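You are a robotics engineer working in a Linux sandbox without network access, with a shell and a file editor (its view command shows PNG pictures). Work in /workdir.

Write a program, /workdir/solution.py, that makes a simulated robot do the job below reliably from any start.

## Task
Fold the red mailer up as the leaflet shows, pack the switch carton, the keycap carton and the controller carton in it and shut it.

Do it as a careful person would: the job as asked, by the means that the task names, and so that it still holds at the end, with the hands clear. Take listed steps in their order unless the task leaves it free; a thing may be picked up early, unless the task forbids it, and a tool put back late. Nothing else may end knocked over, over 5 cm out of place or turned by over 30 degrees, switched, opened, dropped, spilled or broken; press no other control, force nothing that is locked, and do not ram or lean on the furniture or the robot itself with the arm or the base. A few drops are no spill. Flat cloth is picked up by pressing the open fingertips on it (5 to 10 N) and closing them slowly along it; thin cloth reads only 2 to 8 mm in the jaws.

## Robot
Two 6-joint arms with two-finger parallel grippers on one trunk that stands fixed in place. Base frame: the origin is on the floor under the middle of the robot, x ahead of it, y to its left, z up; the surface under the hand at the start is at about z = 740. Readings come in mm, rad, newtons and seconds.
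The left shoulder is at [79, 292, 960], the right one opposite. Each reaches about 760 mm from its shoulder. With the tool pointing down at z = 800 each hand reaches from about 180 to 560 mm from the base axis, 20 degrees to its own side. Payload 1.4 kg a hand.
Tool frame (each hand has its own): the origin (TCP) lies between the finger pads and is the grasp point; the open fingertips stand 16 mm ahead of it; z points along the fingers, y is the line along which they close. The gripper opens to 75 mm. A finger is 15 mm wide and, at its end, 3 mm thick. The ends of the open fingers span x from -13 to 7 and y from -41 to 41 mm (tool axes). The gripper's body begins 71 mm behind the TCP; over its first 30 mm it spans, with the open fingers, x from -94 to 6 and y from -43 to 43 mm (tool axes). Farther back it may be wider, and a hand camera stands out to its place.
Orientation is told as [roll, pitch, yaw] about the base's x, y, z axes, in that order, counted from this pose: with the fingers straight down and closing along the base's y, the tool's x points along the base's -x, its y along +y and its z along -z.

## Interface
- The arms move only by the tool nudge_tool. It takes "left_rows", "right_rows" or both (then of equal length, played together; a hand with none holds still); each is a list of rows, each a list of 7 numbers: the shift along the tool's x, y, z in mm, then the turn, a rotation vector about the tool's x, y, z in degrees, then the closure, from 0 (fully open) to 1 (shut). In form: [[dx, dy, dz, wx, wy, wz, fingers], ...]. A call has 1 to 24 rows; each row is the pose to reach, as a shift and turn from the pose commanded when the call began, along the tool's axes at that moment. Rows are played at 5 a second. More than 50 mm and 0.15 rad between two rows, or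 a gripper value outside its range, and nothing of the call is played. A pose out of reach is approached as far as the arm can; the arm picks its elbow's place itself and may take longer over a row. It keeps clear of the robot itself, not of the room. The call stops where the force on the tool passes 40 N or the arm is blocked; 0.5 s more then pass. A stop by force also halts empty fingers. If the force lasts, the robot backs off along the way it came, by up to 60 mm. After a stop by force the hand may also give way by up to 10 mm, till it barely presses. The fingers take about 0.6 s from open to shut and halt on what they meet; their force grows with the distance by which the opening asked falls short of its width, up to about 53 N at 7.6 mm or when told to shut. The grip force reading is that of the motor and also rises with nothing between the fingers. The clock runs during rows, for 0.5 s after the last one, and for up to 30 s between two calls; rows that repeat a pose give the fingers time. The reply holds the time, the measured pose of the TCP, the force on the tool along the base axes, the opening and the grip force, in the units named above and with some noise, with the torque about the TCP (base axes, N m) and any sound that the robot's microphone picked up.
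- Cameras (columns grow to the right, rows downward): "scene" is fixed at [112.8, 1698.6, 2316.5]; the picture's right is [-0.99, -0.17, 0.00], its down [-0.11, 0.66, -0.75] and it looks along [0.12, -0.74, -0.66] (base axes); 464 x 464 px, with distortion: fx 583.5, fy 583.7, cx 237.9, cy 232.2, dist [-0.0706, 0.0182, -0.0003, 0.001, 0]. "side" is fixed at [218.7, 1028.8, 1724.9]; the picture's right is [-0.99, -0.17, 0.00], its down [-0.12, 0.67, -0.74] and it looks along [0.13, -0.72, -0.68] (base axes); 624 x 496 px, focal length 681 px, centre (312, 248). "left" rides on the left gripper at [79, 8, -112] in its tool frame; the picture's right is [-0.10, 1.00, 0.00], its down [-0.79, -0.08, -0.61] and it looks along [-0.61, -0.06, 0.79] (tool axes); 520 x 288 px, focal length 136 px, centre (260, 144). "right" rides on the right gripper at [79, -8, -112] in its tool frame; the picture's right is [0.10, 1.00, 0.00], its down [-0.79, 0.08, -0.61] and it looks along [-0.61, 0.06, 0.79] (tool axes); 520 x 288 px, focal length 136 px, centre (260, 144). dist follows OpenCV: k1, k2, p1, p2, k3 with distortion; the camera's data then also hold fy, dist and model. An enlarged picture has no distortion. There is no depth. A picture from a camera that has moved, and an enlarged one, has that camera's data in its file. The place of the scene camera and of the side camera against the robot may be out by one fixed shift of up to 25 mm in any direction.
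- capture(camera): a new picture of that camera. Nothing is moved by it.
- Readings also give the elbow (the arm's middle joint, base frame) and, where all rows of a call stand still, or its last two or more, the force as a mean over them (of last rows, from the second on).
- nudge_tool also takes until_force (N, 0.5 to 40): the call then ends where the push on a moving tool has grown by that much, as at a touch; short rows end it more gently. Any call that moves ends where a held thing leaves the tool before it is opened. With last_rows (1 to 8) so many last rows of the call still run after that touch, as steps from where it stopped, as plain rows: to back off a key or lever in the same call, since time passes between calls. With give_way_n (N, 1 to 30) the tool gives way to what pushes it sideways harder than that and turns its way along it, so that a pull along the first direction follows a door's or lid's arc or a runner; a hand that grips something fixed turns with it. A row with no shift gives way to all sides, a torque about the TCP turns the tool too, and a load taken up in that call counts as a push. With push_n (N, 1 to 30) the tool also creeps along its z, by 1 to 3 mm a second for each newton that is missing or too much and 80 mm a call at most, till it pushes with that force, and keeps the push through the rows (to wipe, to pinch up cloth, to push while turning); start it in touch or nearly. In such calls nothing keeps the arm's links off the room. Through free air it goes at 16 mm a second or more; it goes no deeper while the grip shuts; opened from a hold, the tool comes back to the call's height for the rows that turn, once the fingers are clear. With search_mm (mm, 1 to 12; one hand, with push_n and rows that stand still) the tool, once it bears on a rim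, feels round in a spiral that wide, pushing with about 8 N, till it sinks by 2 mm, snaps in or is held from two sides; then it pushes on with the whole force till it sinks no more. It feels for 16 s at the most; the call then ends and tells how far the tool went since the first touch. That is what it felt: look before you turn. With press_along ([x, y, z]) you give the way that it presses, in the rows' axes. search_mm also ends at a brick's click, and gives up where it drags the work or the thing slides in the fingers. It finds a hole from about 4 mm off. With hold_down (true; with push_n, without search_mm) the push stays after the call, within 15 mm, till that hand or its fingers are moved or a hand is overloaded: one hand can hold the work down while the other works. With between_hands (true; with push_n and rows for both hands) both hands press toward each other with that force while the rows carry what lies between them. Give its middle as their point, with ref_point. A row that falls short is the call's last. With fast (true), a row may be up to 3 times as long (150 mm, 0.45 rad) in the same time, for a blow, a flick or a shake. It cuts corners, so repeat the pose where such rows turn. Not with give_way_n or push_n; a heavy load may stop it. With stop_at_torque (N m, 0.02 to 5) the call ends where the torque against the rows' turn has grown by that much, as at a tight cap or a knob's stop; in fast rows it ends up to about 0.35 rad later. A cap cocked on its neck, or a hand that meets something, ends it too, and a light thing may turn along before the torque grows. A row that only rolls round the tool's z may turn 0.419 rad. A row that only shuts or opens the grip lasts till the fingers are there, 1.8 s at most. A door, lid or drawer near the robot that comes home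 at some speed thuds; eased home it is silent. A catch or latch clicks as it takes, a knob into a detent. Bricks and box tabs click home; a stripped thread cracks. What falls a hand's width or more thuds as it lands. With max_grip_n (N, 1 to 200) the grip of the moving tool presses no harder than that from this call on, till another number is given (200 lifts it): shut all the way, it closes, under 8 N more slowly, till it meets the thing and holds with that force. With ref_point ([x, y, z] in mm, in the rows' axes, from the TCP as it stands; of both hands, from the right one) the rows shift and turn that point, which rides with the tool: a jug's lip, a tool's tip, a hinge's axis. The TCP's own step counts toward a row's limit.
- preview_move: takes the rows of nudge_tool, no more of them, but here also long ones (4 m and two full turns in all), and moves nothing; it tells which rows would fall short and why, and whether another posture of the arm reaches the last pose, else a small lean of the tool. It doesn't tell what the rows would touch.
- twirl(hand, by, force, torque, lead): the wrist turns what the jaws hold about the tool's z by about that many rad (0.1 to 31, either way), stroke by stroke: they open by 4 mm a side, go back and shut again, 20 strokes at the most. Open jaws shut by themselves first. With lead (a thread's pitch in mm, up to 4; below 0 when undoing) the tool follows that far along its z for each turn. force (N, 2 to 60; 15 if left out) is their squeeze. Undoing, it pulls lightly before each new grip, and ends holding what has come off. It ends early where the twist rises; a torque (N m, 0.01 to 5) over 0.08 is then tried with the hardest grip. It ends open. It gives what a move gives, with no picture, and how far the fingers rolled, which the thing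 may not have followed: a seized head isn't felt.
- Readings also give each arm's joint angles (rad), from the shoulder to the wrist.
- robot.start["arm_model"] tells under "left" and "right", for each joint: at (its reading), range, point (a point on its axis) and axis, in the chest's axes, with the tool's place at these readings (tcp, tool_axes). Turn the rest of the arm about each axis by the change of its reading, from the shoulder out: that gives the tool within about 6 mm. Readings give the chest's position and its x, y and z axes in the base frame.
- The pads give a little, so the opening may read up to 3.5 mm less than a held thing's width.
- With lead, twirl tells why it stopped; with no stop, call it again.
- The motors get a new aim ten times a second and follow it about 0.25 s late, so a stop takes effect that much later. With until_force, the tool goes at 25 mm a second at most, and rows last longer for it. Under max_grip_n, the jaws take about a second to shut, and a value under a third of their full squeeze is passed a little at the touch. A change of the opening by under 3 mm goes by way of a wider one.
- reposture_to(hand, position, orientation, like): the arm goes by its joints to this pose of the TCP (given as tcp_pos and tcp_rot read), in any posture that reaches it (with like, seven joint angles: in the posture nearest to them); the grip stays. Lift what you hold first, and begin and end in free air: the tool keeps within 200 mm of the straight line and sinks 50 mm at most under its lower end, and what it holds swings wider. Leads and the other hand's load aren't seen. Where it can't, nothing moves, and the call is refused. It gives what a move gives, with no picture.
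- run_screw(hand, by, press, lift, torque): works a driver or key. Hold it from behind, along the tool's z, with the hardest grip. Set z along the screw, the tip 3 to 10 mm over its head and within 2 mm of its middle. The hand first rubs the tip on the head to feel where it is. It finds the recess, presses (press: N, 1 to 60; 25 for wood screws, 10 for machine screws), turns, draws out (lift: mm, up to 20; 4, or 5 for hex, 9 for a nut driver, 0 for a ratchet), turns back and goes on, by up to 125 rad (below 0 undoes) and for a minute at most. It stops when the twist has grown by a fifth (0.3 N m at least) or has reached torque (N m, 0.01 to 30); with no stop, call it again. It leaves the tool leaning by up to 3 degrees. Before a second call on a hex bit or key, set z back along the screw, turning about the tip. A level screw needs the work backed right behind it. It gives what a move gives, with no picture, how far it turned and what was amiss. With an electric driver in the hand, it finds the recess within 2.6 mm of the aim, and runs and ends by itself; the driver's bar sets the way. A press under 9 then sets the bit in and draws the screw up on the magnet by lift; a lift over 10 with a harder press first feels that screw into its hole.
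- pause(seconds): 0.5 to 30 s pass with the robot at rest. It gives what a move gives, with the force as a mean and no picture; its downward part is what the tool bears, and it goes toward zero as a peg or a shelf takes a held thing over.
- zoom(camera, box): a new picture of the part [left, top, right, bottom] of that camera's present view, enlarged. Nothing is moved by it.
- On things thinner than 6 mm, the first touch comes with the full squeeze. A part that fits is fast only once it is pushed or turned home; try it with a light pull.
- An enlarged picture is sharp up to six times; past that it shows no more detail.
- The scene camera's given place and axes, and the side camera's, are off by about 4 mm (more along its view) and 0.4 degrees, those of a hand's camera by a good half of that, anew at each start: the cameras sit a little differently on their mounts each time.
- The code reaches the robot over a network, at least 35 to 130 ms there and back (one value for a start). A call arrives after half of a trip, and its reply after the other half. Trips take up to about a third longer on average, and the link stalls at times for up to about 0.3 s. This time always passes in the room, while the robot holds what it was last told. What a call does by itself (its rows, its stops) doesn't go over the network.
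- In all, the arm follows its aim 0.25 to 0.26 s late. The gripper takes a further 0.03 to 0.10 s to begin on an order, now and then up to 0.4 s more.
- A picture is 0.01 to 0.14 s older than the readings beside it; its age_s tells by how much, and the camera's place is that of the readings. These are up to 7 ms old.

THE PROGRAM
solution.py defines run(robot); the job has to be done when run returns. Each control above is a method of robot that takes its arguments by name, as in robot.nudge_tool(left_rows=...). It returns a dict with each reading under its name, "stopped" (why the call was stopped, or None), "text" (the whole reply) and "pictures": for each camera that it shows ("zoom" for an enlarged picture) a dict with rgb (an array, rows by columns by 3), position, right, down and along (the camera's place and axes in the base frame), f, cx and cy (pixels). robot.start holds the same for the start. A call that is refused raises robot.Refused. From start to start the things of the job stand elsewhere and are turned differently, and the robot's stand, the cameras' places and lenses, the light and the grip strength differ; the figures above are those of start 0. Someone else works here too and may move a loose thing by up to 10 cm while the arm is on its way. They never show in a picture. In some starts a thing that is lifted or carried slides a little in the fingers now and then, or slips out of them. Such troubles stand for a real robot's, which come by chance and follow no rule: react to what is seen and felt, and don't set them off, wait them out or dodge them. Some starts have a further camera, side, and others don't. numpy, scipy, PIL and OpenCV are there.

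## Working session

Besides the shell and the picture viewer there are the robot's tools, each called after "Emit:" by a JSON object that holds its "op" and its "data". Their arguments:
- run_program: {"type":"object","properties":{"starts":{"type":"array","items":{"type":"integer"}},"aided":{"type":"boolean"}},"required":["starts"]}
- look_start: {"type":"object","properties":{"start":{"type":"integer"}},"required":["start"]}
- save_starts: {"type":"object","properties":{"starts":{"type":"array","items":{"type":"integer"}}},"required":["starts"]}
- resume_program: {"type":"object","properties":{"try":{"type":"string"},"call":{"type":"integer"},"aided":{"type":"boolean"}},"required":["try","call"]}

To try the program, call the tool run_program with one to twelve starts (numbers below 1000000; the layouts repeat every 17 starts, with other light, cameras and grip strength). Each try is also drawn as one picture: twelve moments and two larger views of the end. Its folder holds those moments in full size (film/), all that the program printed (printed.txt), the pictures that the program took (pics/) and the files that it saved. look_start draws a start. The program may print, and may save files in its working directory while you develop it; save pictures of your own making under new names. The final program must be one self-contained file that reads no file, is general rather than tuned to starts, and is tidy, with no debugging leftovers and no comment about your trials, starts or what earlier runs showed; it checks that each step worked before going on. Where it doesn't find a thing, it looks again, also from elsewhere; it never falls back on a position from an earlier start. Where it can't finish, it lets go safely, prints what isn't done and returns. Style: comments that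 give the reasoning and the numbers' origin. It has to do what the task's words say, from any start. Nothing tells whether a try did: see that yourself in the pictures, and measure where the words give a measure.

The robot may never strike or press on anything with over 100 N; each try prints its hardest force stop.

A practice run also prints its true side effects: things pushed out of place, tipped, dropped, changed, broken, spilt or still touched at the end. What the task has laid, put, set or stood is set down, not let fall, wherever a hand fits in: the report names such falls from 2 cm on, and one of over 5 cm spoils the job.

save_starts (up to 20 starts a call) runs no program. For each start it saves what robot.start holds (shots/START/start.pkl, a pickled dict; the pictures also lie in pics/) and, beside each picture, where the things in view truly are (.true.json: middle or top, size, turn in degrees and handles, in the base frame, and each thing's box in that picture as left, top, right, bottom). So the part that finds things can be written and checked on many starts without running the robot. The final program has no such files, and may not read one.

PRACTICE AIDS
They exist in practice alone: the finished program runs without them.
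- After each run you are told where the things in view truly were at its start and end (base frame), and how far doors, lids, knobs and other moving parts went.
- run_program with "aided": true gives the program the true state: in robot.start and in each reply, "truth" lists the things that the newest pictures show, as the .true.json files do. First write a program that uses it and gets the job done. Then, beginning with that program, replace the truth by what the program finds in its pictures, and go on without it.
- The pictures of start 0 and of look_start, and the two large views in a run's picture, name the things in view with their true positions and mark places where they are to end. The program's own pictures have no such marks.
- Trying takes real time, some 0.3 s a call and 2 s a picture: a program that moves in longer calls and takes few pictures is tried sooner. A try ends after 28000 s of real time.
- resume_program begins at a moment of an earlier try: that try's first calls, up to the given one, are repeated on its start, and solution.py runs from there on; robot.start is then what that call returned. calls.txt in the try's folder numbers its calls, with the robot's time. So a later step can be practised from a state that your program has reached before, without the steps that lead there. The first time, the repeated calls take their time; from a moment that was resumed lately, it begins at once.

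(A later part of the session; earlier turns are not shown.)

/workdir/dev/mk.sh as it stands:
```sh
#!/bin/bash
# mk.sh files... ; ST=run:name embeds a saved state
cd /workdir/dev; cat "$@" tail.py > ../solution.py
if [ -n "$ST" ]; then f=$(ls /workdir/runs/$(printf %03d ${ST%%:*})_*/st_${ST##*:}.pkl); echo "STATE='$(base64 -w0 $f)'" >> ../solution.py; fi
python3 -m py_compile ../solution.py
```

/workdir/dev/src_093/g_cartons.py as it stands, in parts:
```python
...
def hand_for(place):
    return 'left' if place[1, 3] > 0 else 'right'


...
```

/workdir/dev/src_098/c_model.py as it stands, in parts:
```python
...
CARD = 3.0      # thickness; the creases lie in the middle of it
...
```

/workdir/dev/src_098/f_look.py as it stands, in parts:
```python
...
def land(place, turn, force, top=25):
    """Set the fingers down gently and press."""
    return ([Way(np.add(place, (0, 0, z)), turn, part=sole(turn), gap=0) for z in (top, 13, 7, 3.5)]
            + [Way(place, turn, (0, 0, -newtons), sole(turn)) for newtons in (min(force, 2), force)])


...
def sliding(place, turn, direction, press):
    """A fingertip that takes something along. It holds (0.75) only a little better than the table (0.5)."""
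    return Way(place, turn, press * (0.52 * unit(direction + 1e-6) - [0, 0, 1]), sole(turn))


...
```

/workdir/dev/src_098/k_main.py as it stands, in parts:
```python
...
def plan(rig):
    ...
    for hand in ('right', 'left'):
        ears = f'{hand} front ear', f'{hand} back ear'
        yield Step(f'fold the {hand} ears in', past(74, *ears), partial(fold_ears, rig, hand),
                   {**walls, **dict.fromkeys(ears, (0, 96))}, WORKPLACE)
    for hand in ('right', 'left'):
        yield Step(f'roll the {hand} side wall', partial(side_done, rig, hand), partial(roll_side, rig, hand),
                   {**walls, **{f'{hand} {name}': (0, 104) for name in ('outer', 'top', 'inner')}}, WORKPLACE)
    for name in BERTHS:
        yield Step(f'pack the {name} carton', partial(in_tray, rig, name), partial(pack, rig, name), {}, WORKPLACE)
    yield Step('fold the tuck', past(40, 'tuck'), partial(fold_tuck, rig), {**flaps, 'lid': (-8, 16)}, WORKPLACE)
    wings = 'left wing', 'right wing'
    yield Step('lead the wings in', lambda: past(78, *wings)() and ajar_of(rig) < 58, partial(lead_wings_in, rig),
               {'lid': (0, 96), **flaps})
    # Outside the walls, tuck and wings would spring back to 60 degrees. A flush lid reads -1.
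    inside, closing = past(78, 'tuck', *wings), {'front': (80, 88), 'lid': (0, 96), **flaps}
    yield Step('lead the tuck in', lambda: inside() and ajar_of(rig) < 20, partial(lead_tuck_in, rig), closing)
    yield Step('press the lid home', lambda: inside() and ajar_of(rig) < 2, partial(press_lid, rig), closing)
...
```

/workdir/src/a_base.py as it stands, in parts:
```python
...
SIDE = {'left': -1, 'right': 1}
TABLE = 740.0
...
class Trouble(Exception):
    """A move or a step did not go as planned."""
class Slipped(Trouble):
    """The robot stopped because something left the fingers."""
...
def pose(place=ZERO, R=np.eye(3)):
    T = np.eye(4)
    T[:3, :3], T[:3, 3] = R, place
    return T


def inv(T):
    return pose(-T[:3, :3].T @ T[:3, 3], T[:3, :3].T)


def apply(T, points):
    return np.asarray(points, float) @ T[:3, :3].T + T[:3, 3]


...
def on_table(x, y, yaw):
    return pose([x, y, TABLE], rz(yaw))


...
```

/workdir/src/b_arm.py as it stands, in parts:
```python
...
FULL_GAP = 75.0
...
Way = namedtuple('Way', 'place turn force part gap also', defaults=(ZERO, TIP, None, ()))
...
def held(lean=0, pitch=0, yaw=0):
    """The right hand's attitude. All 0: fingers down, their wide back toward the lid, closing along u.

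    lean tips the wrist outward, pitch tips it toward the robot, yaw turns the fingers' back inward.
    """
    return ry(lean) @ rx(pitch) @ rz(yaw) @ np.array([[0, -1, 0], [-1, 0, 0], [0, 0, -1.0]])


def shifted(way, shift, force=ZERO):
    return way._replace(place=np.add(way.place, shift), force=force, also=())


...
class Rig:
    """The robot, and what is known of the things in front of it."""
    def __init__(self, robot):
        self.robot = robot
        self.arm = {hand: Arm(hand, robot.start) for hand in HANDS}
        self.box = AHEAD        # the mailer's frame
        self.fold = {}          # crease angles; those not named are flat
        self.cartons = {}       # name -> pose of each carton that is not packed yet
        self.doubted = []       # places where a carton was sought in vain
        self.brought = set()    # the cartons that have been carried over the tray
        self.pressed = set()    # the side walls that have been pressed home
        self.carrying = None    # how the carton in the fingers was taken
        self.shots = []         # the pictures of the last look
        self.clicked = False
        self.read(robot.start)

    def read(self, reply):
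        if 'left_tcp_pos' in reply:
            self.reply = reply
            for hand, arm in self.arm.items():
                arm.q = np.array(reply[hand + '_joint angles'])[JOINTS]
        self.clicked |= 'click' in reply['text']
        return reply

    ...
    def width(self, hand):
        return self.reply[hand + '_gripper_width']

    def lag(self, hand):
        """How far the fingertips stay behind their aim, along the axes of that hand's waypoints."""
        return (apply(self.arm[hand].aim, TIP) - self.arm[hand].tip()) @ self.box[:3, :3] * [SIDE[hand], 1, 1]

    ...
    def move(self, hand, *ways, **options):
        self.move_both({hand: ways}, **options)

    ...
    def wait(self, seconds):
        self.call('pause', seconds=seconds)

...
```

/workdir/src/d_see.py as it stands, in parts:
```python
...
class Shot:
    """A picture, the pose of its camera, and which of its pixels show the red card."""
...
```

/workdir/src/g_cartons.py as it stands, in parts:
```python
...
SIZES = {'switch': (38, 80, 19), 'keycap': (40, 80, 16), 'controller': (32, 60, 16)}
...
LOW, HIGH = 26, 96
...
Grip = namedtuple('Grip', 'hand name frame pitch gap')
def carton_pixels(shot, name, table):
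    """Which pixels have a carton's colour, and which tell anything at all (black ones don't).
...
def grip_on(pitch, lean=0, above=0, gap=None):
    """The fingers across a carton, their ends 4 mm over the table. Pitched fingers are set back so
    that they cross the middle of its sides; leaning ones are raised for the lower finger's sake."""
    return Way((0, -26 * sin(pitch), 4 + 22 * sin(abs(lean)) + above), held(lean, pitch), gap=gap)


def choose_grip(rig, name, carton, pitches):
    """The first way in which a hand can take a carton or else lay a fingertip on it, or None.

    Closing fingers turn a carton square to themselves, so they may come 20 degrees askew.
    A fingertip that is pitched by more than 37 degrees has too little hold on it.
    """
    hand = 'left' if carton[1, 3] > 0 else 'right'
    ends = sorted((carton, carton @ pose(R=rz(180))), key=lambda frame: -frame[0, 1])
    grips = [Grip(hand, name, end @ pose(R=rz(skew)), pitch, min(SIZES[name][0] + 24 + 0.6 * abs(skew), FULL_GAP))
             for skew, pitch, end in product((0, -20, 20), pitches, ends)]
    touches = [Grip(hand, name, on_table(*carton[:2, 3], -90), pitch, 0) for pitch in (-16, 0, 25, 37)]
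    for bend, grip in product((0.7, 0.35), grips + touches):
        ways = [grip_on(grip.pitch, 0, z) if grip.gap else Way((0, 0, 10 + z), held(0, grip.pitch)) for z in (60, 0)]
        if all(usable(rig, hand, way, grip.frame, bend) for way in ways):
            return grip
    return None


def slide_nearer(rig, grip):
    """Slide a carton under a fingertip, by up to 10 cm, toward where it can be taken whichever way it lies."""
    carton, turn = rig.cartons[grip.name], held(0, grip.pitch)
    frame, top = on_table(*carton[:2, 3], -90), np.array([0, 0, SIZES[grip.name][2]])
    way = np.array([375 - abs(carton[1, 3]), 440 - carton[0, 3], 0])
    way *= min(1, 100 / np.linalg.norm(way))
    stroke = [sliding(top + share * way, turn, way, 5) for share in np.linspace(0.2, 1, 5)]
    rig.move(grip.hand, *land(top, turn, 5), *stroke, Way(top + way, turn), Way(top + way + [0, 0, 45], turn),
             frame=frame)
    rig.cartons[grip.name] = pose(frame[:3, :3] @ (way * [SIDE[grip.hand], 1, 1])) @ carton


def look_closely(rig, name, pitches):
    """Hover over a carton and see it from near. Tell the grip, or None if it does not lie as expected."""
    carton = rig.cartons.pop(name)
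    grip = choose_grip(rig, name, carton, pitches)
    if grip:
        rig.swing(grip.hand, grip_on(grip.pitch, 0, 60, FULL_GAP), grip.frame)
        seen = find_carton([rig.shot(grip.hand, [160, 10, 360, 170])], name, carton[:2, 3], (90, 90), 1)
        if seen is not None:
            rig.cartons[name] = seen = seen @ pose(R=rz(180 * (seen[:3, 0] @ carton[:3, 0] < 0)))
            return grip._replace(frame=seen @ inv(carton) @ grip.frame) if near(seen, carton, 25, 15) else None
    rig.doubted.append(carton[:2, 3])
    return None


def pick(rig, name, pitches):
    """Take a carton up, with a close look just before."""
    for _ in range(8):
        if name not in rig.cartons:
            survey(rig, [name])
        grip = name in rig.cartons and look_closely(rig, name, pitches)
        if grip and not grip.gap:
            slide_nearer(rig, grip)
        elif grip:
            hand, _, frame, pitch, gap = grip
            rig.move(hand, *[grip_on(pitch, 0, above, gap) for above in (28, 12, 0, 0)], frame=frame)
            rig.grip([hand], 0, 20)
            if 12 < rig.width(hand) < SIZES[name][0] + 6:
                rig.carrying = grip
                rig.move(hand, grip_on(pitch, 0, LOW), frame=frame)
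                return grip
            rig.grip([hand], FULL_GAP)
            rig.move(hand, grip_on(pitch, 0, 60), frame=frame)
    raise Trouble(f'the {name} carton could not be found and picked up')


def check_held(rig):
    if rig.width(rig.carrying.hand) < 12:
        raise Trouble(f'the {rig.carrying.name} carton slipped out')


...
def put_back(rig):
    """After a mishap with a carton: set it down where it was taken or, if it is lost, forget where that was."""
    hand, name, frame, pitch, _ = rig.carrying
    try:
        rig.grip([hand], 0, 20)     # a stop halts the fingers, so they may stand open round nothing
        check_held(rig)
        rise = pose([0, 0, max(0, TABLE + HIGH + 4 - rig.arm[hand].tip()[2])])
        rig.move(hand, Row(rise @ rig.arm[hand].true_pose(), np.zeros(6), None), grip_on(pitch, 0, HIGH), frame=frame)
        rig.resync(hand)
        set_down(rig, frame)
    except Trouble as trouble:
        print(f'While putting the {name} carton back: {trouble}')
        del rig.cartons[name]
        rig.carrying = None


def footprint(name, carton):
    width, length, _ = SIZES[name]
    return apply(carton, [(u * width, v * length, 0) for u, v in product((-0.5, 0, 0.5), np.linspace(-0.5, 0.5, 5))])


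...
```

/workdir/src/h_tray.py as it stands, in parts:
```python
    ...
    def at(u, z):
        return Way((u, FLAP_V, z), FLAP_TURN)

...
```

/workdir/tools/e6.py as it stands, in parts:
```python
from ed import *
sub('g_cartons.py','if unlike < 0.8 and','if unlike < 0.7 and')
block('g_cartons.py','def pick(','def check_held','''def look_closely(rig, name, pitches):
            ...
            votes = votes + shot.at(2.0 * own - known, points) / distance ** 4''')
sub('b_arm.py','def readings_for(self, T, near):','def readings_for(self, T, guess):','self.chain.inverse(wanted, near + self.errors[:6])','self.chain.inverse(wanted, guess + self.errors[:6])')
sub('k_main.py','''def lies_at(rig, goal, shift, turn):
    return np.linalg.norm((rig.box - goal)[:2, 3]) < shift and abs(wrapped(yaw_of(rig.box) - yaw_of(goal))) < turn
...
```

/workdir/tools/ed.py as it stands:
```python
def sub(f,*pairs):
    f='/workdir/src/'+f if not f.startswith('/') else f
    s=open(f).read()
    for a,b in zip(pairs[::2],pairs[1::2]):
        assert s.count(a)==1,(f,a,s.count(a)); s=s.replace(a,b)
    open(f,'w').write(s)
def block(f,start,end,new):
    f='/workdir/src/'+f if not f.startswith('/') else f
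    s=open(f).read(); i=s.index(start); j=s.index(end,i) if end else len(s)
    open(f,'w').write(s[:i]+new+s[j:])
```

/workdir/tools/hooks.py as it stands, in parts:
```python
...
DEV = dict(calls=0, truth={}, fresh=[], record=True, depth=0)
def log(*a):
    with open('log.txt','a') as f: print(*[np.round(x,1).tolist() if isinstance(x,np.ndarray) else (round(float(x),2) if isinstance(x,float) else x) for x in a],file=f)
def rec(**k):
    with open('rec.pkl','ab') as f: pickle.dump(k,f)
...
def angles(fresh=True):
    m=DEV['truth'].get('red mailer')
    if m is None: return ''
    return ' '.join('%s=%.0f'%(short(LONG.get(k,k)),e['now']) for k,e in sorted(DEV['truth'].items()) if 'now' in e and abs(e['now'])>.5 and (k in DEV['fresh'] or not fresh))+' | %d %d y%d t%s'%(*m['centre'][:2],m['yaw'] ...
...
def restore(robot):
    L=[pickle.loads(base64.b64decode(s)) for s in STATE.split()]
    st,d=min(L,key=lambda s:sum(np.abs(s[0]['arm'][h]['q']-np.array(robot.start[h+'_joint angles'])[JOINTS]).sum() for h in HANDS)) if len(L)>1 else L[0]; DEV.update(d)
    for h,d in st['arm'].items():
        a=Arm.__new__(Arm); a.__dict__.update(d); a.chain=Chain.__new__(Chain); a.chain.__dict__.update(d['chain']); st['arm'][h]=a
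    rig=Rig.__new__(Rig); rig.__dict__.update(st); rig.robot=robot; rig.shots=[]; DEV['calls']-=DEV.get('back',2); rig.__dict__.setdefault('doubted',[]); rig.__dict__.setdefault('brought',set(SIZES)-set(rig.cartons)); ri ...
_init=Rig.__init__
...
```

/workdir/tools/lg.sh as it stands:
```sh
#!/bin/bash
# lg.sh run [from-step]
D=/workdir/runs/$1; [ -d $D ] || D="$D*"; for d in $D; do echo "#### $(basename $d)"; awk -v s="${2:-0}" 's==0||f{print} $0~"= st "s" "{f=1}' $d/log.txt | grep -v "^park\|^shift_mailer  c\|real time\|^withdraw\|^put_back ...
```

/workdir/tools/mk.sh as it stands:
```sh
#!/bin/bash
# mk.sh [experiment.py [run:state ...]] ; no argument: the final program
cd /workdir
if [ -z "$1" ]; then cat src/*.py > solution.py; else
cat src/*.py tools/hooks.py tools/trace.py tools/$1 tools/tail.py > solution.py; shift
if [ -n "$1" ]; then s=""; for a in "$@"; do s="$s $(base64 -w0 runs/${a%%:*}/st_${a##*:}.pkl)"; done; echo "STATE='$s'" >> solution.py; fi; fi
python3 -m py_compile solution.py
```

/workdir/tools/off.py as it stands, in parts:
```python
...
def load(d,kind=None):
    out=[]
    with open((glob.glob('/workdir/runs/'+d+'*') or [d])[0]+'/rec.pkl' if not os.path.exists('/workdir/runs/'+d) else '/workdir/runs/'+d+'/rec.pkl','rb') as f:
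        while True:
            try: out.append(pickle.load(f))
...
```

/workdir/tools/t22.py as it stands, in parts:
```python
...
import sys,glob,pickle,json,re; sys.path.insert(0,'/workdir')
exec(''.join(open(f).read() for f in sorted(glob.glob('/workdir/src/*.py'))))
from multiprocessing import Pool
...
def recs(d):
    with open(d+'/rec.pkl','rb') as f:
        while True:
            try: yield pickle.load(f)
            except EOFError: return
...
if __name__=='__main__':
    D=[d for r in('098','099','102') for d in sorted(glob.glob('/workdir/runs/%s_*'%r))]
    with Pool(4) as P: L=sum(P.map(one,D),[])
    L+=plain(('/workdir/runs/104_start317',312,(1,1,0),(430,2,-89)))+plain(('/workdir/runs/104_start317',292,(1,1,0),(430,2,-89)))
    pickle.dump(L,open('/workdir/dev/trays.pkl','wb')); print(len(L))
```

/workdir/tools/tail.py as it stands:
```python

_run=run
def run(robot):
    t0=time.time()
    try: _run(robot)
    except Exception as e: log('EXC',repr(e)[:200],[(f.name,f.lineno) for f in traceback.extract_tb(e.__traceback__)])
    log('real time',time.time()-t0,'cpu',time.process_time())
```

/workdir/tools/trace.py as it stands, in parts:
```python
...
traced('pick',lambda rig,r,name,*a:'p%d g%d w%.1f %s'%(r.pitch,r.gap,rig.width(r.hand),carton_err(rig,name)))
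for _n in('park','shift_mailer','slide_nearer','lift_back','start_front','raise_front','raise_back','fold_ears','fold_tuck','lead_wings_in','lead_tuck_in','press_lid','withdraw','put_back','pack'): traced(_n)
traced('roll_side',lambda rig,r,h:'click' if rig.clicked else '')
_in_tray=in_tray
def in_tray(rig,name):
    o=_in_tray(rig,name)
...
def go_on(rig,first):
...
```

View /workdir/pics/m.png

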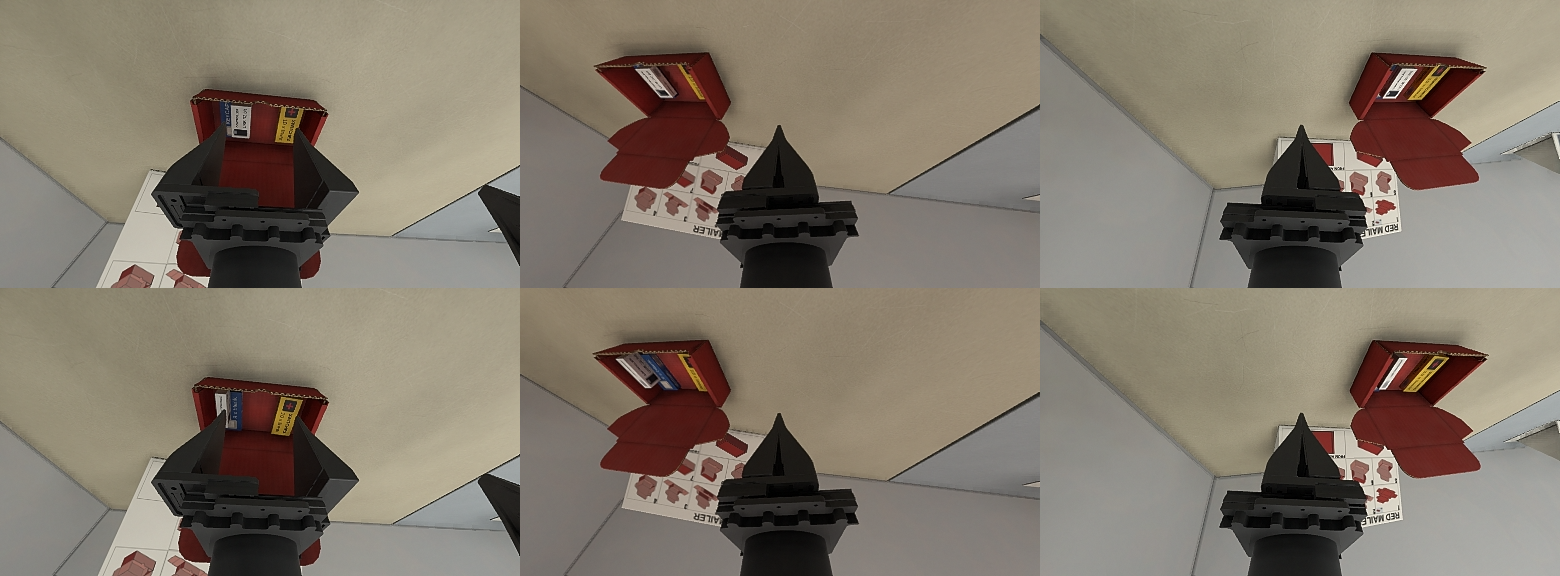

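```bash
cd /workdir; cp -r src dev/src_104; cat > src/i_pack.py <<'EOF'
# ----------------------------------------------------------------------------------------- packing
# Where across the tray each carton goes. The thick fingers fit between the side walls only within
# 40 mm of the middle, or within 55 mm if they lean 12 degrees toward it. The last carton needs a gap
# of 48 mm for itself and the fingers; this leaves it 62, and 14 mm on each side for the wings.

BERTHS = {'switch': -51, 'keycap': 50, 'controller': -1}
PACKING_PITCH = 25      # keeps the fingers' back off the lid and their front off the front wall
# As near to the standing lid as the upright hand may go; the front wall hides least from there.
ABOVE_TRAY = Way((0, -56, 110), held(), gap=FULL_GAP)


def place_in_tray(rig, shots, name):
    """Where across the tray the pictures show a carton, or None.

    The key that is printed on the blue carton is as white as the controller carton, but only 30 mm
    long even when blurred; so it is the length of a patch that tells.
    """
    _, length, height = SIZES[name]
    u, v = np.meshgrid(np.arange(-84, 85, 2.0), np.arange(-48, 49, 2.0))
    points = apply(rig.box, np.dstack([u, v, np.full_like(u, CARD + height)]))
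    beside = apply(rig.box, np.dstack([u + 130 * np.sign(u), v, 0 * u]))
    seen = np.zeros(u.shape, 'u1')
    for shot in shots:
        bare = shot.at(shot.background, beside) > 0.9
        if bare.sum() > 100:
            table = np.log(np.median(shot.at(shot.rgb, beside)[bare], 0) + 3)
            seen |= shot.at(carton_pixels(shot, name, table)[0], points) > 0.5
    seen = cv2.morphologyEx(seen, cv2.MORPH_OPEN, np.ones((5, 5), 'u1'))
    outlines = cv2.findContours(seen, cv2.RETR_EXTERNAL, cv2.CHAIN_APPROX_NONE)[0]
    patches = [(2 * max(sides) + 2, u[0, 0] + 2 * centre[0]) for centre, sides, _ in map(cv2.minAreaRect, outlines)]
    long, across = max(patches, default=(0, None))
    return across if long > 0.65 * length else None


def packed(rig, name):
    return name in rig.seated and place_in_tray(rig, rig.shots, name) is not None


def over(u, above, v=5, gap=None):
    """The fingers round a carton in the tray, above it or beside it."""
    lean = -12 * np.sign(u) if 25 < abs(u) < 84 else 0
    return shifted(grip_on(PACKING_PITCH, lean, above, gap), (u, v, 0))


def bring(rig, name):
    """Take a carton from the table and carry it over its berth."""
    hand = pick(rig, name, [PACKING_PITCH]).hand
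    berth = BERTHS[name] * SIDE[hand]
    rig.move(hand, over(180, LOW, -20))
    check_held(rig)
    rig.move(hand, over(150, HIGH, -20), over(berth, HIGH, -10), over(berth, 70), over(berth, 70))


def take_again(rig, name, across):
    """Lift a carton that has slipped into the tray. It may lie on another one, or up to 11 mm too far
    forward, under the tuck; it is gripped half of that ahead of its berth."""
    hand, gap = 'left' if across < 0 else 'right', SIZES[name][0] + 16
    rig.move(hand, shifted(ABOVE_TRAY, (150, 0, 10)), ABOVE_TRAY, ABOVE_TRAY)
    across = place_in_tray(rig, [rig.shot(hand)], name) or across
    floor = CARD + max([SIZES[other][2] for other in rig.seated - {name}
                        if abs(BERTHS[other] - across) < (SIZES[other][0] + gap) / 2], default=0)
    u = np.clip(across * SIDE[hand], gap / 2 - 79, 79 - gap / 2)        # the outer finger stays inside the wall
    rig.seated.add(name)        # if the fingers cannot get at it, it stays as it lies
    rig.move(hand, over(u, 85, -25, gap), *[over(u, above, -1) for above in (70, 45, floor + 10, floor, floor)])
    rig.carrying = Grip(hand, name, rig.box @ pose([230 * SIDE[hand], -20, 0]), PACKING_PITCH, gap)
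    rig.grip([hand], 0, 20)
    rig.move(hand, over(u, 40, -1))


def pack(rig, name):
    """Set a carton down in the tray, lengthwise, and clear of where the tuck and the wings will come."""
    across = None if name in rig.cartons else place_in_tray(rig, rig.shots, name)
    if across is None:
        rig.seated.discard(name)
        bring(rig, name)
    else:
        take_again(rig, name, across)
    check_held(rig)
    hand = rig.carrying.hand
    berth = BERTHS[name] * SIDE[hand]
    rig.move(hand, *[over(berth, above) for above in (50, 30, 15, 6, CARD, CARD)])
    check_held(rig)
    if rig.lag(hand)[2] < -7:
        raise Trouble(f'the {name} carton caught on something')
    rig.grip([hand], rig.width(hand) + 7)
    rig.cartons.pop(name, None)
    rig.seated.add(name)
    rig.carrying = None
    rig.move(hand, over(berth, 30), over(berth, 70), over(berth, 85, -25), over(150, 95, -25))


EOF
cd tools; cat > e_tmp.py <<'EOF'
from ed import *
sub('b_arm.py',"self.brought = set()    # the cartons that have been carried over the tray","self.seated = set()     # the cartons that the fingers have laid in the tray")
sub('k_main.py',"partial(in_tray, rig, name)","partial(packed, rig, name)")
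block('g_cartons.py','def slide_nearer','def look_closely','''def slide_nearer(rig, name, turn):
    """Slide a carton under a fingertip, by up to 10 cm, toward where it can be taken whichever way it lies."""
    carton = rig.cartons[name]
    hand, frame, top = hand_for(carton), on_table(*carton[:2, 3], -90), np.array([0, 0, SIZES[name][2]])
    way = np.array([375 - abs(carton[1, 3]), 440 - carton[0, 3], 0])
    way *= min(1, 100 / np.linalg.norm(way))
    stroke = [sliding(top + share * way, turn, way, 5) for share in np.linspace(0.2, 1, 5)]
    rig.move(hand, Way(top + [20, -10, 60], turn, gap=0), *land(top, turn, 5), *stroke,
             Way(top + way, turn), Way(top + way + [0, 0, 45], turn), frame=frame)
    rig.cartons[name] = pose(frame[:3, :3] @ (way * [SIDE[hand], 1, 1])) @ carton


def by_the_wall(rig, name):
    """Whether a carton lies so near the finished tray that an open finger, 35 mm thick there, would meet it."""
    corners = apply(inv(rig.box), footprint(name, rig.cartons[name]))[:, :2]
    return bool(rig.pressed) and (np.abs(corners) < np.add((96, 55), 35)).all(1).any()


''')
sub('g_cartons.py',"""    hand = 'left' if carton[1, 3] > 0 else 'right'
""","""    hand = hand_for(carton)
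""","def choose_grip(","""def hand_for(carton):
    return 'left' if carton[1, 3] > 0 else 'right'


def choose_grip(""",
"""        grip = name in rig.cartons and look_closely(rig, name, pitches)
""","""        if name in rig.cartons and by_the_wall(rig, name):
            slide_nearer(rig, name, held(20, 25))
        grip = name in rig.cartons and look_closely(rig, name, pitches)
""","            slide_nearer(rig, grip)","            slide_nearer(rig, name, held(0, grip.pitch))",
"""        del rig.cartons[name]
        rig.carrying = None
""","""        rig.cartons.pop(name, None)
        rig.carrying = None
""")
sub('/workdir/tools/hooks.py',"rig.__dict__.setdefault('brought',set(SIZES)-set(rig.cartons))","rig.__dict__.setdefault('seated',set(SIZES)-set(rig.cartons))")
sub('/workdir/tools/trace.py',"""_in_tray=in_tray
def in_tray(rig,name):""","""_in_tray=packed
def packed(rig,name):""","'put_back','pack')","'put_back','pack','take_again')")
EOF
python3 e_tmp.py; cat > t23.py <<'EOF'
import sys,glob,pickle,types
src=''.join(open(f).read() for f in sorted(glob.glob('/workdir/src/*.py'))).replace("return across if long > 0.65 * length else None","return long,across")
exec(src)
L=pickle.load(open('/workdir/dev/trays.pkl','rb'))
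S={(n,i):[] for n in SIZES for i in(0,1)}; E={n:[] for n in SIZES}
for e in L:
    shots=[Shot(*p) for p in e['pics']]
    for n in SIZES:
        a,u=place_in_tray(types.SimpleNamespace(box=e['box']),shots,n); S[n,int(e['inside'][n])].append((round(float(a)),e['id']))
        if e['inside'][n] and 'at' in e: E[n].append(u-e['at'][n][0])
for k,v in S.items(): v.sort(); print(k,len(v),v[:5] if k[1] else v[-5:])
for n in E: print(n,np.percentile(E[n],[0,5,50,95,100]).round())
def recs(d):
    with open(d+'/rec.pkl','rb') as f:
        while True:
            try: yield pickle.load(f)
            except EOFError: return
for d in sys.argv[1:]:
    R=[r for r in recs(glob.glob('/workdir/runs/%s_*'%d)[0]) if r['kind']=='shot']
    for i,a in enumerate(R):
        G=[a] if a['tag'] is None else R[i:i+2] if a['tag']=='look' and a['hand']=='left' else None
        if G:
            T=G[-1]['truth']; m=T['red mailer']; B=on_table(*m['centre'][:2],m['yaw'])
            print(d,a['call'],len(G),[(n[0],np.round([x or 0 for x in place_in_tray(types.SimpleNamespace(box=a['box']),[Shot(r['pic'],r['camera']) for r in G],n)]).tolist(),round(apply(inv(B),T[n+' carton']['centre'])[0])) for n in SIZES])
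EOF
python3 t23.py 105 106 107
```

```text
('switch', 0) 36 [(0, '102_start197:246'), (0, '102_start199:230'), (0, '102_start200:223'), (0, '102_start202:231'), (0, '102_start203:221')]
('switch', 1) 135 [(82, '102_start170:293'), (82, '102_start203:251'), (84, '098_start138:278'), (84, '099_start170:298'), (84, '099_start173:246')]
('keycap', 0) 70 [(0, '102_start200:240'), (0, '102_start202:231'), (0, '102_start202:248'), (0, '102_start203:221'), (0, '102_start203:238')]
('keycap', 1) 101 [(56, '098_start149:291'), (58, '098_start103:283'), (58, '098_start146:273'), (58, '102_start199:282'), (60, '098_start103:305')]
('controller', 0) 105 [(28, '104_start317:p312'), (30, '099_start170:276'), (30, '099_start177:275'), (30, '102_start190:259'), (30, '102_start194:283')]
('controller', 1) 66 [(54, '102_start203:264'), (56, '099_start173:272'), (56, '099_start179:263'), (56, '102_start187:282'), (56, '102_start199:282')]
switch [-3. -2.  0.  2.  3.]
keycap [-4. -3. -1.  1.  2.]
controller [-0. -0.  2.  3.  4.]
105 236 2 [('s', [0, 0], -128), ('k', [0, 0], 377), ('c', [0, 0], 376)]
105 247 2 [('s', [0, 0], -127), ('k', [0, 0], 118), ('c', [0, 0], 378)]
105 258 2 [('s', [0, 0], -127), ('k', [0, 0], 118), ('c', [0, 0], 121)]
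106 235 1 [('s', [72.0, -54.0], -54), ('k', [0, 0], 377), ('c', [0, 0], 376)]
106 238 2 [('s', [78.0, -53.0], -54), ('k', [0, 0], 377), ('c', [0, 0], 376)]
106 248 1 [('s', [72.0, -55.0], -54), ('k', [42.0, 41.0], 48), ('c', [0, 0], 376)]
106 251 2 [('s', [76.0, -53.0], -54), ('k', [66.0, 44.0], 48), ('c', [26.0, 50.0], 376)]
106 261 1 [('s', [72.0, -55.0], -54), ('k', [0, 0], 48), ('c', [48.0, 37.0], 30)]
106 264 2 [('s', [78.0, -55.0], -54), ('k', [0, 0], 48), ('c', [66.0, 52.0], 30)]
107 235 1 [('s', [84.0, -49.0], -50), ('k', [0, 0], 377), ('c', [0, 0], 378)]
107 238 2 [('s', [84.0, -49.0], -50), ('k', [0, 0], 377), ('c', [0, 0], 378)]
107 248 1 [('s', [84.0, -51.0], -50), ('k', [56.0, 45.0], 52), ('c', [0, 0], 378)]
107 251 2 [('s', [87.0, -49.0], -50), ('k', [78.0, 50.0], 52), ('c', [26.0, 53.0], 378)]
107 261 1 [('s', [85.0, -51.0], -50), ('k', [30.0, 42.0], 52), ('c', [36.0, 67.0], 60)]
107 264 2 [('s', [89.0, -52.0], -50), ('k', [62.0, 40.0], 52), ('c', [68.0, 27.0], 60)]
```

```bash
cd /workdir/tools; sed -i 's/^exec(src)/src=src.replace("    seen = cv2.morphologyEx(seen, cv2.MORPH_OPEN","    seen = cv2.morphologyEx(seen, cv2.MORPH_CLOSE, np.ones((K,K),\\"u1\\"))\\n    seen = cv2.morphologyEx(seen, cv2.MORPH_OPEN"); import os; K=int(os.environ["K"]); exec(src)/' t23.py; for k in 3 5; do K=$k python3 t23.py 106 107; done
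```

```text
('switch', 0) 36 [(18, '099_start176:221'), (18, '099_start179:220'), (20, '102_start188:234'), (28, '098_start140:266'), (62, '098_start140:230')]
('switch', 1) 135 [(84, '102_start203:251'), (84, '102_start203:273'), (86, '102_start200:275'), (88, '098_start121:243'), (88, '098_start121:278')]
('keycap', 0) 70 [(0, '102_start200:240'), (0, '102_start202:231'), (0, '102_start202:248'), (0, '102_start203:221'), (0, '102_start203:238')]
('keycap', 1) 101 [(56, '098_start149:291'), (58, '098_start103:283'), (62, '102_start194:305'), (64, '098_start146:247'), (64, '099_start184:265')]
('controller', 0) 105 [(40, '098_start138:256'), (40, '099_start184:252'), (40, '102_start202:261'), (40, '104_start317:p312'), (42, '099_start177:275')]
('controller', 1) 66 [(56, '099_start179:263'), (56, '102_start187:282'), (56, '102_start203:264'), (56, '102_start203:273'), (58, '098_start140:305')]
switch [-3. -1.  1.  8. 15.]
keycap [-4. -3. -1.  0.  2.]
controller [-0.  0.  1.  3.  4.]
106 235 1 [('s', [72.0, -54.0], -54), ('k', [0, 0], 377), ('c', [0, 0], 376)]
106 238 2 [('s', [81.0, -52.0], -54), ('k', [0, 0], 377), ('c', [0, 0], 376)]
106 248 1 [('s', [74.0, -55.0], -54), ('k', [64.0, 48.0], 48), ('c', [0, 0], 376)]
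106 251 2 [('s', [76.0, -53.0], -54), ('k', [66.0, 44.0], 48), ('c', [26.0, 50.0], 376)]
106 261 1 [('s', [74.0, -55.0], -54), ('k', [14.0, 58.0], 48), ('c', [68.0, 37.0], 30)]
106 264 2 [('s', [80.0, -55.0], -54), ('k', [0, 0], 48), ('c', [72.0, 52.0], 30)]
107 235 1 [('s', [86.0, -49.0], -50), ('k', [0, 0], 377), ('c', [0, 0], 378)]
107 238 2 [('s', [90.0, -48.0], -50), ('k', [0, 0], 377), ('c', [0, 0], 378)]
107 248 1 [('s', [84.0, -51.0], -50), ('k', [56.0, 52.0], 52), ('c', [0, 0], 378)]
107 251 2 [('s', [92.0, -48.0], -50), ('k', [78.0, 50.0], 52), ('c', [26.0, 53.0], 378)]
107 261 1 [('s', [85.0, -51.0], -50), ('k', [56.0, 42.0], 52), ('c', [56.0, 64.0], 60)]
107 264 2 [('s', [93.0, -51.0], -50), ('k', [78.0, 39.0], 52), ('c', [74.0, 41.0], 60)]
('switch', 0) 36 [(94, '098_start151:227'), (98, '099_start182:228'), (100, '099_start178:247'), (114, '098_start140:230'), (114, '099_start177:245')]
('switch', 1) 135 [(88, '099_start173:246'), (88, '099_start173:259'), (88, '099_start173:272'), (88, '099_start173:281'), (88, '099_start175:240')]
('keycap', 0) 70 [(0, '102_start200:240'), (0, '102_start202:231'), (0, '102_start202:248'), (0, '102_start203:221'), (0, '102_start203:238')]
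('keycap', 1) 101 [(58, '098_start149:291'), (66, '099_start176:280'), (70, '098_start121:278'), (70, '098_start140:314'), (70, '099_start171:269')]
('controller', 0) 105 [(88, '104_start317:p292'), (89, '098_start151:257'), (91, '098_start121:256'), (91, '102_start190:259'), (92, '099_start177:275')]
('controller', 1) 66 [(58, '098_start151:279'), (58, '099_start171:260'), (58, '099_start171:269'), (58, '099_start173:281'), (58, '099_start176:280')]
switch [-5. -1.  8. 31. 93.]
keycap [-4. -3. -2.  0.  1.]
controller [-0.  0. 19. 29. 47.]
106 235 1 [('s', [80.0, -53.0], -54), ('k', [0, 0], 377), ('c', [0, 0], 376)]
106 238 2 [('s', [81.0, -52.0], -54), ('k', [0, 0], 377), ('c', [0, 0], 376)]
106 248 1 [('s', [80.0, -55.0], -54), ('k', [64.0, 48.0], 48), ('c', [10.0, 34.0], 376)]
106 251 2 [('s', [80.0, -52.0], -54), ('k', [70.0, 44.0], 48), ('c', [46.0, 39.0], 376)]
106 261 1 [('s', [80.0, -52.0], -54), ('k', [24.0, 58.0], 48), ('c', [70.0, 41.0], 30)]
106 264 2 [('s', [80.0, -43.0], -54), ('k', [0, 0], 48), ('c', [76.0, 32.0], 30)]
107 235 1 [('s', [87.0, -50.0], -50), ('k', [0, 0], 377), ('c', [0, 0], 378)]
107 238 2 [('s', [90.0, -48.0], -50), ('k', [0, 0], 377), ('c', [0, 0], 378)]
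107 248 1 [('s', [87.0, -51.0], -50), ('k', [56.0, 52.0], 52), ('c', [24.0, 49.0], 378)]
107 251 2 [('s', [92.0, -41.0], -50), ('k', [80.0, 50.0], 52), ('c', [80.0, 43.0], 378)]
107 261 1 [('s', [89.0, -51.0], -50), ('k', [56.0, 42.0], 52), ('c', [56.0, 60.0], 60)]
107 264 2 [('s', [92.0, -29.0], -50), ('k', [78.0, 39.0], 52), ('c', [76.0, 41.0], 60)]
```

```bash
cd /workdir/tools; cat > e_tmp.py <<'EOF'
from ed import *
block('i_pack.py','def place_in_tray','    u, v = np.meshgrid','''def patch_in_tray(rig, shots, name):
    """The length of the longest patch of a carton's colour between the walls, and where across them it lies."""
''')
sub('i_pack.py',"np.full_like(u, CARD + height)","np.full_like(u, CARD + SIZES[name][2])")
block('i_pack.py','    patches = [(2 *','def over(','''    rectangles = map(cv2.minAreaRect, outlines)
    return max([(2 * max(sides) + 2, u[0, 0] + 2 * centre[0]) for centre, sides, _ in rectangles], default=(0, 0))


def in_tray(rig, name):
    """The key that is printed on the blue carton is as white as the controller carton, but it is only
    30 mm long even when blurred, while a carton shows 54 mm or more."""
    return patch_in_tray(rig, rig.shots, name)[0] > 40


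def packed(rig, name):
    return name in rig.seated and in_tray(rig, name)


''')
sub('i_pack.py',"def take_again(rig, name, across):","def take_again(rig, name):",
"'left' if across < 0 else 'right', SIZES[name][0] + 16","'left' if BERTHS[name] < -25 else 'right', SIZES[name][0] + 24",
"place_in_tray(rig, [rig.shot(hand)], name) or across","patch_in_tray(rig, [rig.shot(hand)], name)[1]",
"""    across = None if name in rig.cartons else place_in_tray(rig, rig.shots, name)
    if across is None:
        rig.seated.discard(name)
        bring(rig, name)
    else:
        take_again(rig, name, across)
""","""    rig.seated.discard(name)
    if name not in rig.cartons and in_tray(rig, name):
        take_again(rig, name)
    else:
        bring(rig, name)
""")
EOF
python3 e_tmp.py; cat > x11.py <<'EOF'

# lets go of each carton once, at row KS[name] of the carry, and goes on with the job
_play=Rig.play
def play(s,paths,**o):
    g=s.carrying
    if g and DEV.get('tag')=='pack' and g.name in KS and len(paths.get(g.hand,()))>=8 and paths[g.hand][2].pose[2,3]>TABLE+90:
        k=KS.pop(g.name); w=s.width(g.hand)+8
        paths={g.hand:[r._replace(gap=w) if i>=k else r for i,r in enumerate(paths[g.hand])][:k+2]}
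        _play(s,paths,max_grip_n=200); s.wait(.5); log('DROP',g.name,k)
        raise Slipped('the held thing left the tool')
    return _play(s,paths,**o)
Rig.play=play
def run(robot):
    rig=restore(robot); DEV['until']=UNTIL; go_on(rig,DEV['step'])
UNTIL=18
KS=dict(switch=6,keycap=4,controller=7)
EOF
cd ..; tools/mk.sh x11.py 102_start200:11; cat src/i_pack.py
```

```text
# ----------------------------------------------------------------------------------------- packing
# Where across the tray each carton goes. The thick fingers fit between the side walls only within
# 40 mm of the middle, or within 55 mm if they lean 12 degrees toward it. The last carton needs a gap
# of 48 mm for itself and the fingers; this leaves it 62, and 14 mm on each side for the wings.

BERTHS = {'switch': -51, 'keycap': 50, 'controller': -1}
PACKING_PITCH = 25      # keeps the fingers' back off the lid and their front off the front wall
# As near to the standing lid as the upright hand may go; the front wall hides least from there.
ABOVE_TRAY = Way((0, -56, 110), held(), gap=FULL_GAP)


def patch_in_tray(rig, shots, name):
    """The length of the longest patch of a carton's colour between the walls, and where across them it lies."""
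    u, v = np.meshgrid(np.arange(-84, 85, 2.0), np.arange(-48, 49, 2.0))
    points = apply(rig.box, np.dstack([u, v, np.full_like(u, CARD + SIZES[name][2])]))
    beside = apply(rig.box, np.dstack([u + 130 * np.sign(u), v, 0 * u]))
    seen = np.zeros(u.shape, 'u1')
    for shot in shots:
        bare = shot.at(shot.background, beside) > 0.9
        if bare.sum() > 100:
            table = np.log(np.median(shot.at(shot.rgb, beside)[bare], 0) + 3)
            seen |= shot.at(carton_pixels(shot, name, table)[0], points) > 0.5
    seen = cv2.morphologyEx(seen, cv2.MORPH_OPEN, np.ones((5, 5), 'u1'))
    outlines = cv2.findContours(seen, cv2.RETR_EXTERNAL, cv2.CHAIN_APPROX_NONE)[0]
    rectangles = map(cv2.minAreaRect, outlines)
    return max([(2 * max(sides) + 2, u[0, 0] + 2 * centre[0]) for centre, sides, _ in rectangles], default=(0, 0))


def in_tray(rig, name):
    """The key that is printed on the blue carton is as white as the controller carton, but it is only
    30 mm long even when blurred, while a carton shows 54 mm or more."""
    return patch_in_tray(rig, rig.shots, name)[0] > 40


def packed(rig, name):
    return name in rig.seated and in_tray(rig, name)


def over(u, above, v=5, gap=None):
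    """The fingers round a carton in the tray, above it or beside it."""
    lean = -12 * np.sign(u) if 25 < abs(u) < 84 else 0
    return shifted(grip_on(PACKING_PITCH, lean, above, gap), (u, v, 0))


def bring(rig, name):
    """Take a carton from the table and carry it over its berth."""
    hand = pick(rig, name, [PACKING_PITCH]).hand
    berth = BERTHS[name] * SIDE[hand]
    rig.move(hand, over(180, LOW, -20))
    check_held(rig)
    rig.move(hand, over(150, HIGH, -20), over(berth, HIGH, -10), over(berth, 70), over(berth, 70))


def take_again(rig, name):
    """Lift a carton that has slipped into the tray. It may lie on another one, or up to 11 mm too far
    forward, under the tuck; it is gripped half of that ahead of its berth."""
    hand, gap = 'left' if BERTHS[name] < -25 else 'right', SIZES[name][0] + 24
    rig.move(hand, shifted(ABOVE_TRAY, (150, 0, 10)), ABOVE_TRAY, ABOVE_TRAY)
    across = patch_in_tray(rig, [rig.shot(hand)], name)[1]
    floor = CARD + max([SIZES[other][2] for other in rig.seated - {name}
                        if abs(BERTHS[other] - across) < (SIZES[other][0] + gap) / 2], default=0)
    u = np.clip(across * SIDE[hand], gap / 2 - 79, 79 - gap / 2)        # the outer finger stays inside the wall
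    rig.seated.add(name)        # if the fingers cannot get at it, it stays as it lies
    rig.move(hand, over(u, 85, -25, gap), *[over(u, above, -1) for above in (70, 45, floor + 10, floor, floor)])
    rig.carrying = Grip(hand, name, rig.box @ pose([230 * SIDE[hand], -20, 0]), PACKING_PITCH, gap)
    rig.grip([hand], 0, 20)
    rig.move(hand, over(u, 40, -1))


def pack(rig, name):
    """Set a carton down in the tray, lengthwise, and clear of where the tuck and the wings will come."""
    rig.seated.discard(name)
    if name not in rig.cartons and in_tray(rig, name):
        take_again(rig, name)
    else:
        bring(rig, name)
    check_held(rig)
    hand = rig.carrying.hand
    berth = BERTHS[name] * SIDE[hand]
    rig.move(hand, *[over(berth, above) for above in (50, 30, 15, 6, CARD, CARD)])
    check_held(rig)
    if rig.lag(hand)[2] < -7:
        raise Trouble(f'the {name} carton caught on something')
    rig.grip([hand], rig.width(hand) + 7)
    rig.cartons.pop(name, None)
    rig.seated.add(name)
    rig.carrying = None
    rig.move(hand, over(berth, 30), over(berth, 70), over(berth, 85, -25), over(150, 95, -25))
```

Emit:
{"op": "resume_program", "data": {"try": "102_start200", "call": 228, "aided": true}}

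```text
start 200: the program ran to its end; ended at 740 s after 276 calls; force stops 0; side effects: order switches was dropped, not set down; switch carton was let fall 9 cm into its place; picture: runs/108_start200/film.png
truly, at the start (base frame, mm): red mailer middle [303.0, 30.0, 741.0], turned -76.0 degrees; switch carton middle [605.0, 250.0, 749.0], turned 71.0 degrees; red mailer inside top [307.0, 31.0, 743.0], turned -76.0 degrees; keycap carton middle [465.0, -274.0, 748.0], turned 127.0 degrees; controller carton middle [263.0, -231.0, 748.0], turned -102.0 degrees; red mailer right inner wall middle [349.0, -150.0, 741.0], turned to -0.0 degrees (shut 90.0, open 0.0); red mailer left outer wall middle [273.0, 149.0, 741.0], turned to -0.0 degrees (shut 90.0, open 0.0); red mailer left back ear middle [352.0, 159.0, 741.0], turned to 0.0 degrees (shut 90.0, open 0.0); red mailer right wall top middle [341.0, -120.0, 741.0], turned to -0.0 degrees (shut 90.0, open 0.0); red mailer left wall top middle [265.0, 180.0, 741.0], turned to -0.0 degrees (shut 90.0, open 0.0); red mailer back wall middle [381.0, 50.0, 741.0], turned to -0.0 degrees (shut 90.0, open 0.0); red mailer right outer wall middle [333.0, -89.0, 741.0], turned to -0.0 degrees (shut 90.0, open 0.0); red mailer left front ear middle [199.0, 120.0, 741.0], turned to -0.0 degrees (shut 90.0, open 0.0); red mailer left inner wall middle [257.0, 211.0, 741.0], turned to -0.0 degrees (shut 90.0, open 0.0); red mailer front wall middle [225.0, 11.0, 741.0], turned to 0.0 degrees (shut 90.0, open 0.0); red mailer left lid wing middle [432.0, 169.0, 741.0], turned to 0.0 degrees (shut 90.0, open 0.0)
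truly, at the end (base frame, mm): red mailer middle [440.0, 9.0, 741.0], turned -89.0 degrees; switch carton middle [438.0, 59.0, 752.0], turned -3.0 degrees; red mailer inside top [444.0, 9.0, 743.0], turned -89.0 degrees; keycap carton middle [440.0, -44.0, 751.0], turned -178.0 degrees; controller carton middle [407.0, -227.0, 756.0], turned -179.0 degrees; red mailer left lid wing middle [493.0, 113.0, 850.0], turned to -0.8 degrees (shut 90.0, open 0.0); red mailer right lid wing middle [496.0, -93.0, 850.0], turned to 0.1 degrees (shut 90.0, open 0.0); red mailer right wall top middle [441.0, -81.0, 800.0], turned to 84.7 degrees (shut 90.0, open 0.0); red mailer left wall top middle [439.0, 99.0, 800.0], turned to 86.7 degrees (shut 90.0, open 0.0); red mailer right front ear middle [409.0, -82.0, 771.0], turned to 89.4 degrees (shut 90.0, open 0.0); red mailer right outer wall middle [441.0, -85.0, 771.0], turned to 89.5 degrees (shut 90.0, open 0.0); red mailer left front ear middle [407.0, 99.0, 771.0], turned to 89.4 degrees (shut 90.0, open 0.0); red mailer left outer wall middle [439.0, 102.0, 771.0], turned to 89.5 degrees (shut 90.0, open 0.0); red mailer right inner wall middle [441.0, -78.0, 772.0], turned to 94.5 degrees (shut 90.0, open 0.0); red mailer left inner wall middle [439.0, 95.0, 772.0], turned to 92.6 degrees (shut 90.0, open 0.0); red mailer tuck flap middle [497.0, 10.0, 924.0], turned to -0.9 degrees (shut 90.0, open 0.0)
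truly, parts that move: red mailer right inner wall turns from 90 (shut) to 0 (open) degrees: -0 at the start, -0 to 94.5 on the way, 94.5 at the end; red mailer left outer wall turns from 90 (shut) to 0 (open) degrees: -0 at the start, -0 to 89.5 on the way, 89.5 at the end; red mailer left back ear turns from 90 (shut) to 0 (open) degrees: 0 at the start, 0 to 89.4 on the way, 89.4 at the end; red mailer right wall top turns from 90 (shut) to 0 (open) degrees: -0 at the start, -0 to 84.8 on the way, 84.7 at the end; red mailer left wall top turns from 90 (shut) to 0 (open) degrees: -0 at the start, -0 to 86.7 on the way, 86.7 at the end; red mailer back wall turns from 90 (shut) to 0 (open) degrees: -0 at the start, -0 to 89.1 on the way, 89 at the end; red mailer right outer wall turns from 90 (shut) to 0 (open) degrees: -0 at the start, -0 to 89.5 on the way, 89.5 at the end; red mailer left front ear turns from 90 (shut) to 0 (open) degrees: -0 at the start, -0 to 89.4 on the way, 89.4 at the end
While trying to pack the switch carton: the held thing left the tool
While putting the switch carton back: the switch carton slipped out
While trying to pack the keycap carton: the held thing left the tool
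While putting the keycap carton back: the keycap carton slipped out
While trying to pack the controller carton: the held thing left the tool
While putting the controller carton back: the controller carton slipped out
While trying to pack the controller carton: the controller carton caught on something
While trying to pack the controller carton: the controller carton could not be found and picked up
While trying to pack the controller carton: the controller carton could not be found and picked up
```

```bash
cd /workdir; tools/lg.sh 108
```

```text
#### 108_start200

pick switch c231 p25 g62 w37.5 s 474 376 (7 -4 -1)
DROP switch 6
XX pack switch call 234 Slipped(the held thing left the tool) > c246 [0.026 @435 2 -90 rw=7/0
  in_tray False switch uvz [-45.  -8.  12. yaw -3 tilt 0
take_again switch c251 
pack switch c254  > c257 [0.027 @435 3 -90 rw=7/0
  in_tray True switch uvz [-50.  -2.  12. yaw -3 tilt 0 [st12
pick keycap c262 p25 g64 w38.7 k 478 -376 (-0 -5 -1) <264 thud>
DROP keycap 4
XX pack keycap call 265 Slipped(the held thing left the tool) > c277 [0.027 @435 1 -90 rw=7/0
  in_tray False keycap uvz [129. -20.   8. yaw 1 tilt 0
survey  c286 k 414 -122 (-1 2 -1)
slide_nearer keycap c287 
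pick keycap c292 p25 g64 w37.7 k 430 -212 (2 -4 0)
pack keycap c297  > c300 [0.026 @436 2 -90 rw=7/0
  in_tray True keycap uvz [53. -2. 11. yaw 2 tilt 0 [st13
pick controller c305 p25 g56 w30.9 c 370 -375 (-0 -4 0)
DROP controller 7
XX pack controller call 308 Slipped(the held thing left the tool) > c320 [0.027 @435 1 -90 rw=7/0
  in_tray False controller uvz [ 14. -15.  19. yaw -1 tilt 90
take_again controller c325 
XX pack controller call 326 the controller carton caught on something) > c343 [0.022 @440 4 -90 rw=7/0
survey  c354 
survey  c363 
survey  c372 
survey  c381 
survey  c390 
survey  c399 
survey  c408 
XX pick controller call 408 the controller carton could not be found and picked up)
XX pack controller call 408 the controller carton could not be found and picked up) > c419 [0.022 @440 5 -90 rw=7/0
  in_tray False controller uvz [235. -37.  16. yaw 0 tilt 90
survey  c428 
survey  c437 
survey  c446 
survey  c455 
survey  c464 
survey  c473 
survey  c482 
survey  c491 
XX pick controller call 491 the controller carton could not be found and picked up)
XX pack controller call 491 the controller carton could not be found and picked up) > c502 [0.022 @440 5 -90 rw=7/0
  in_tray False controller uvz [235. -37.  16. yaw 0 tilt 90
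EXC could not pack the controller carton) [(run, 1919), (run, 1912), (go_on, 1898), (carry_out, 1891), (carry_out, 1702)
```

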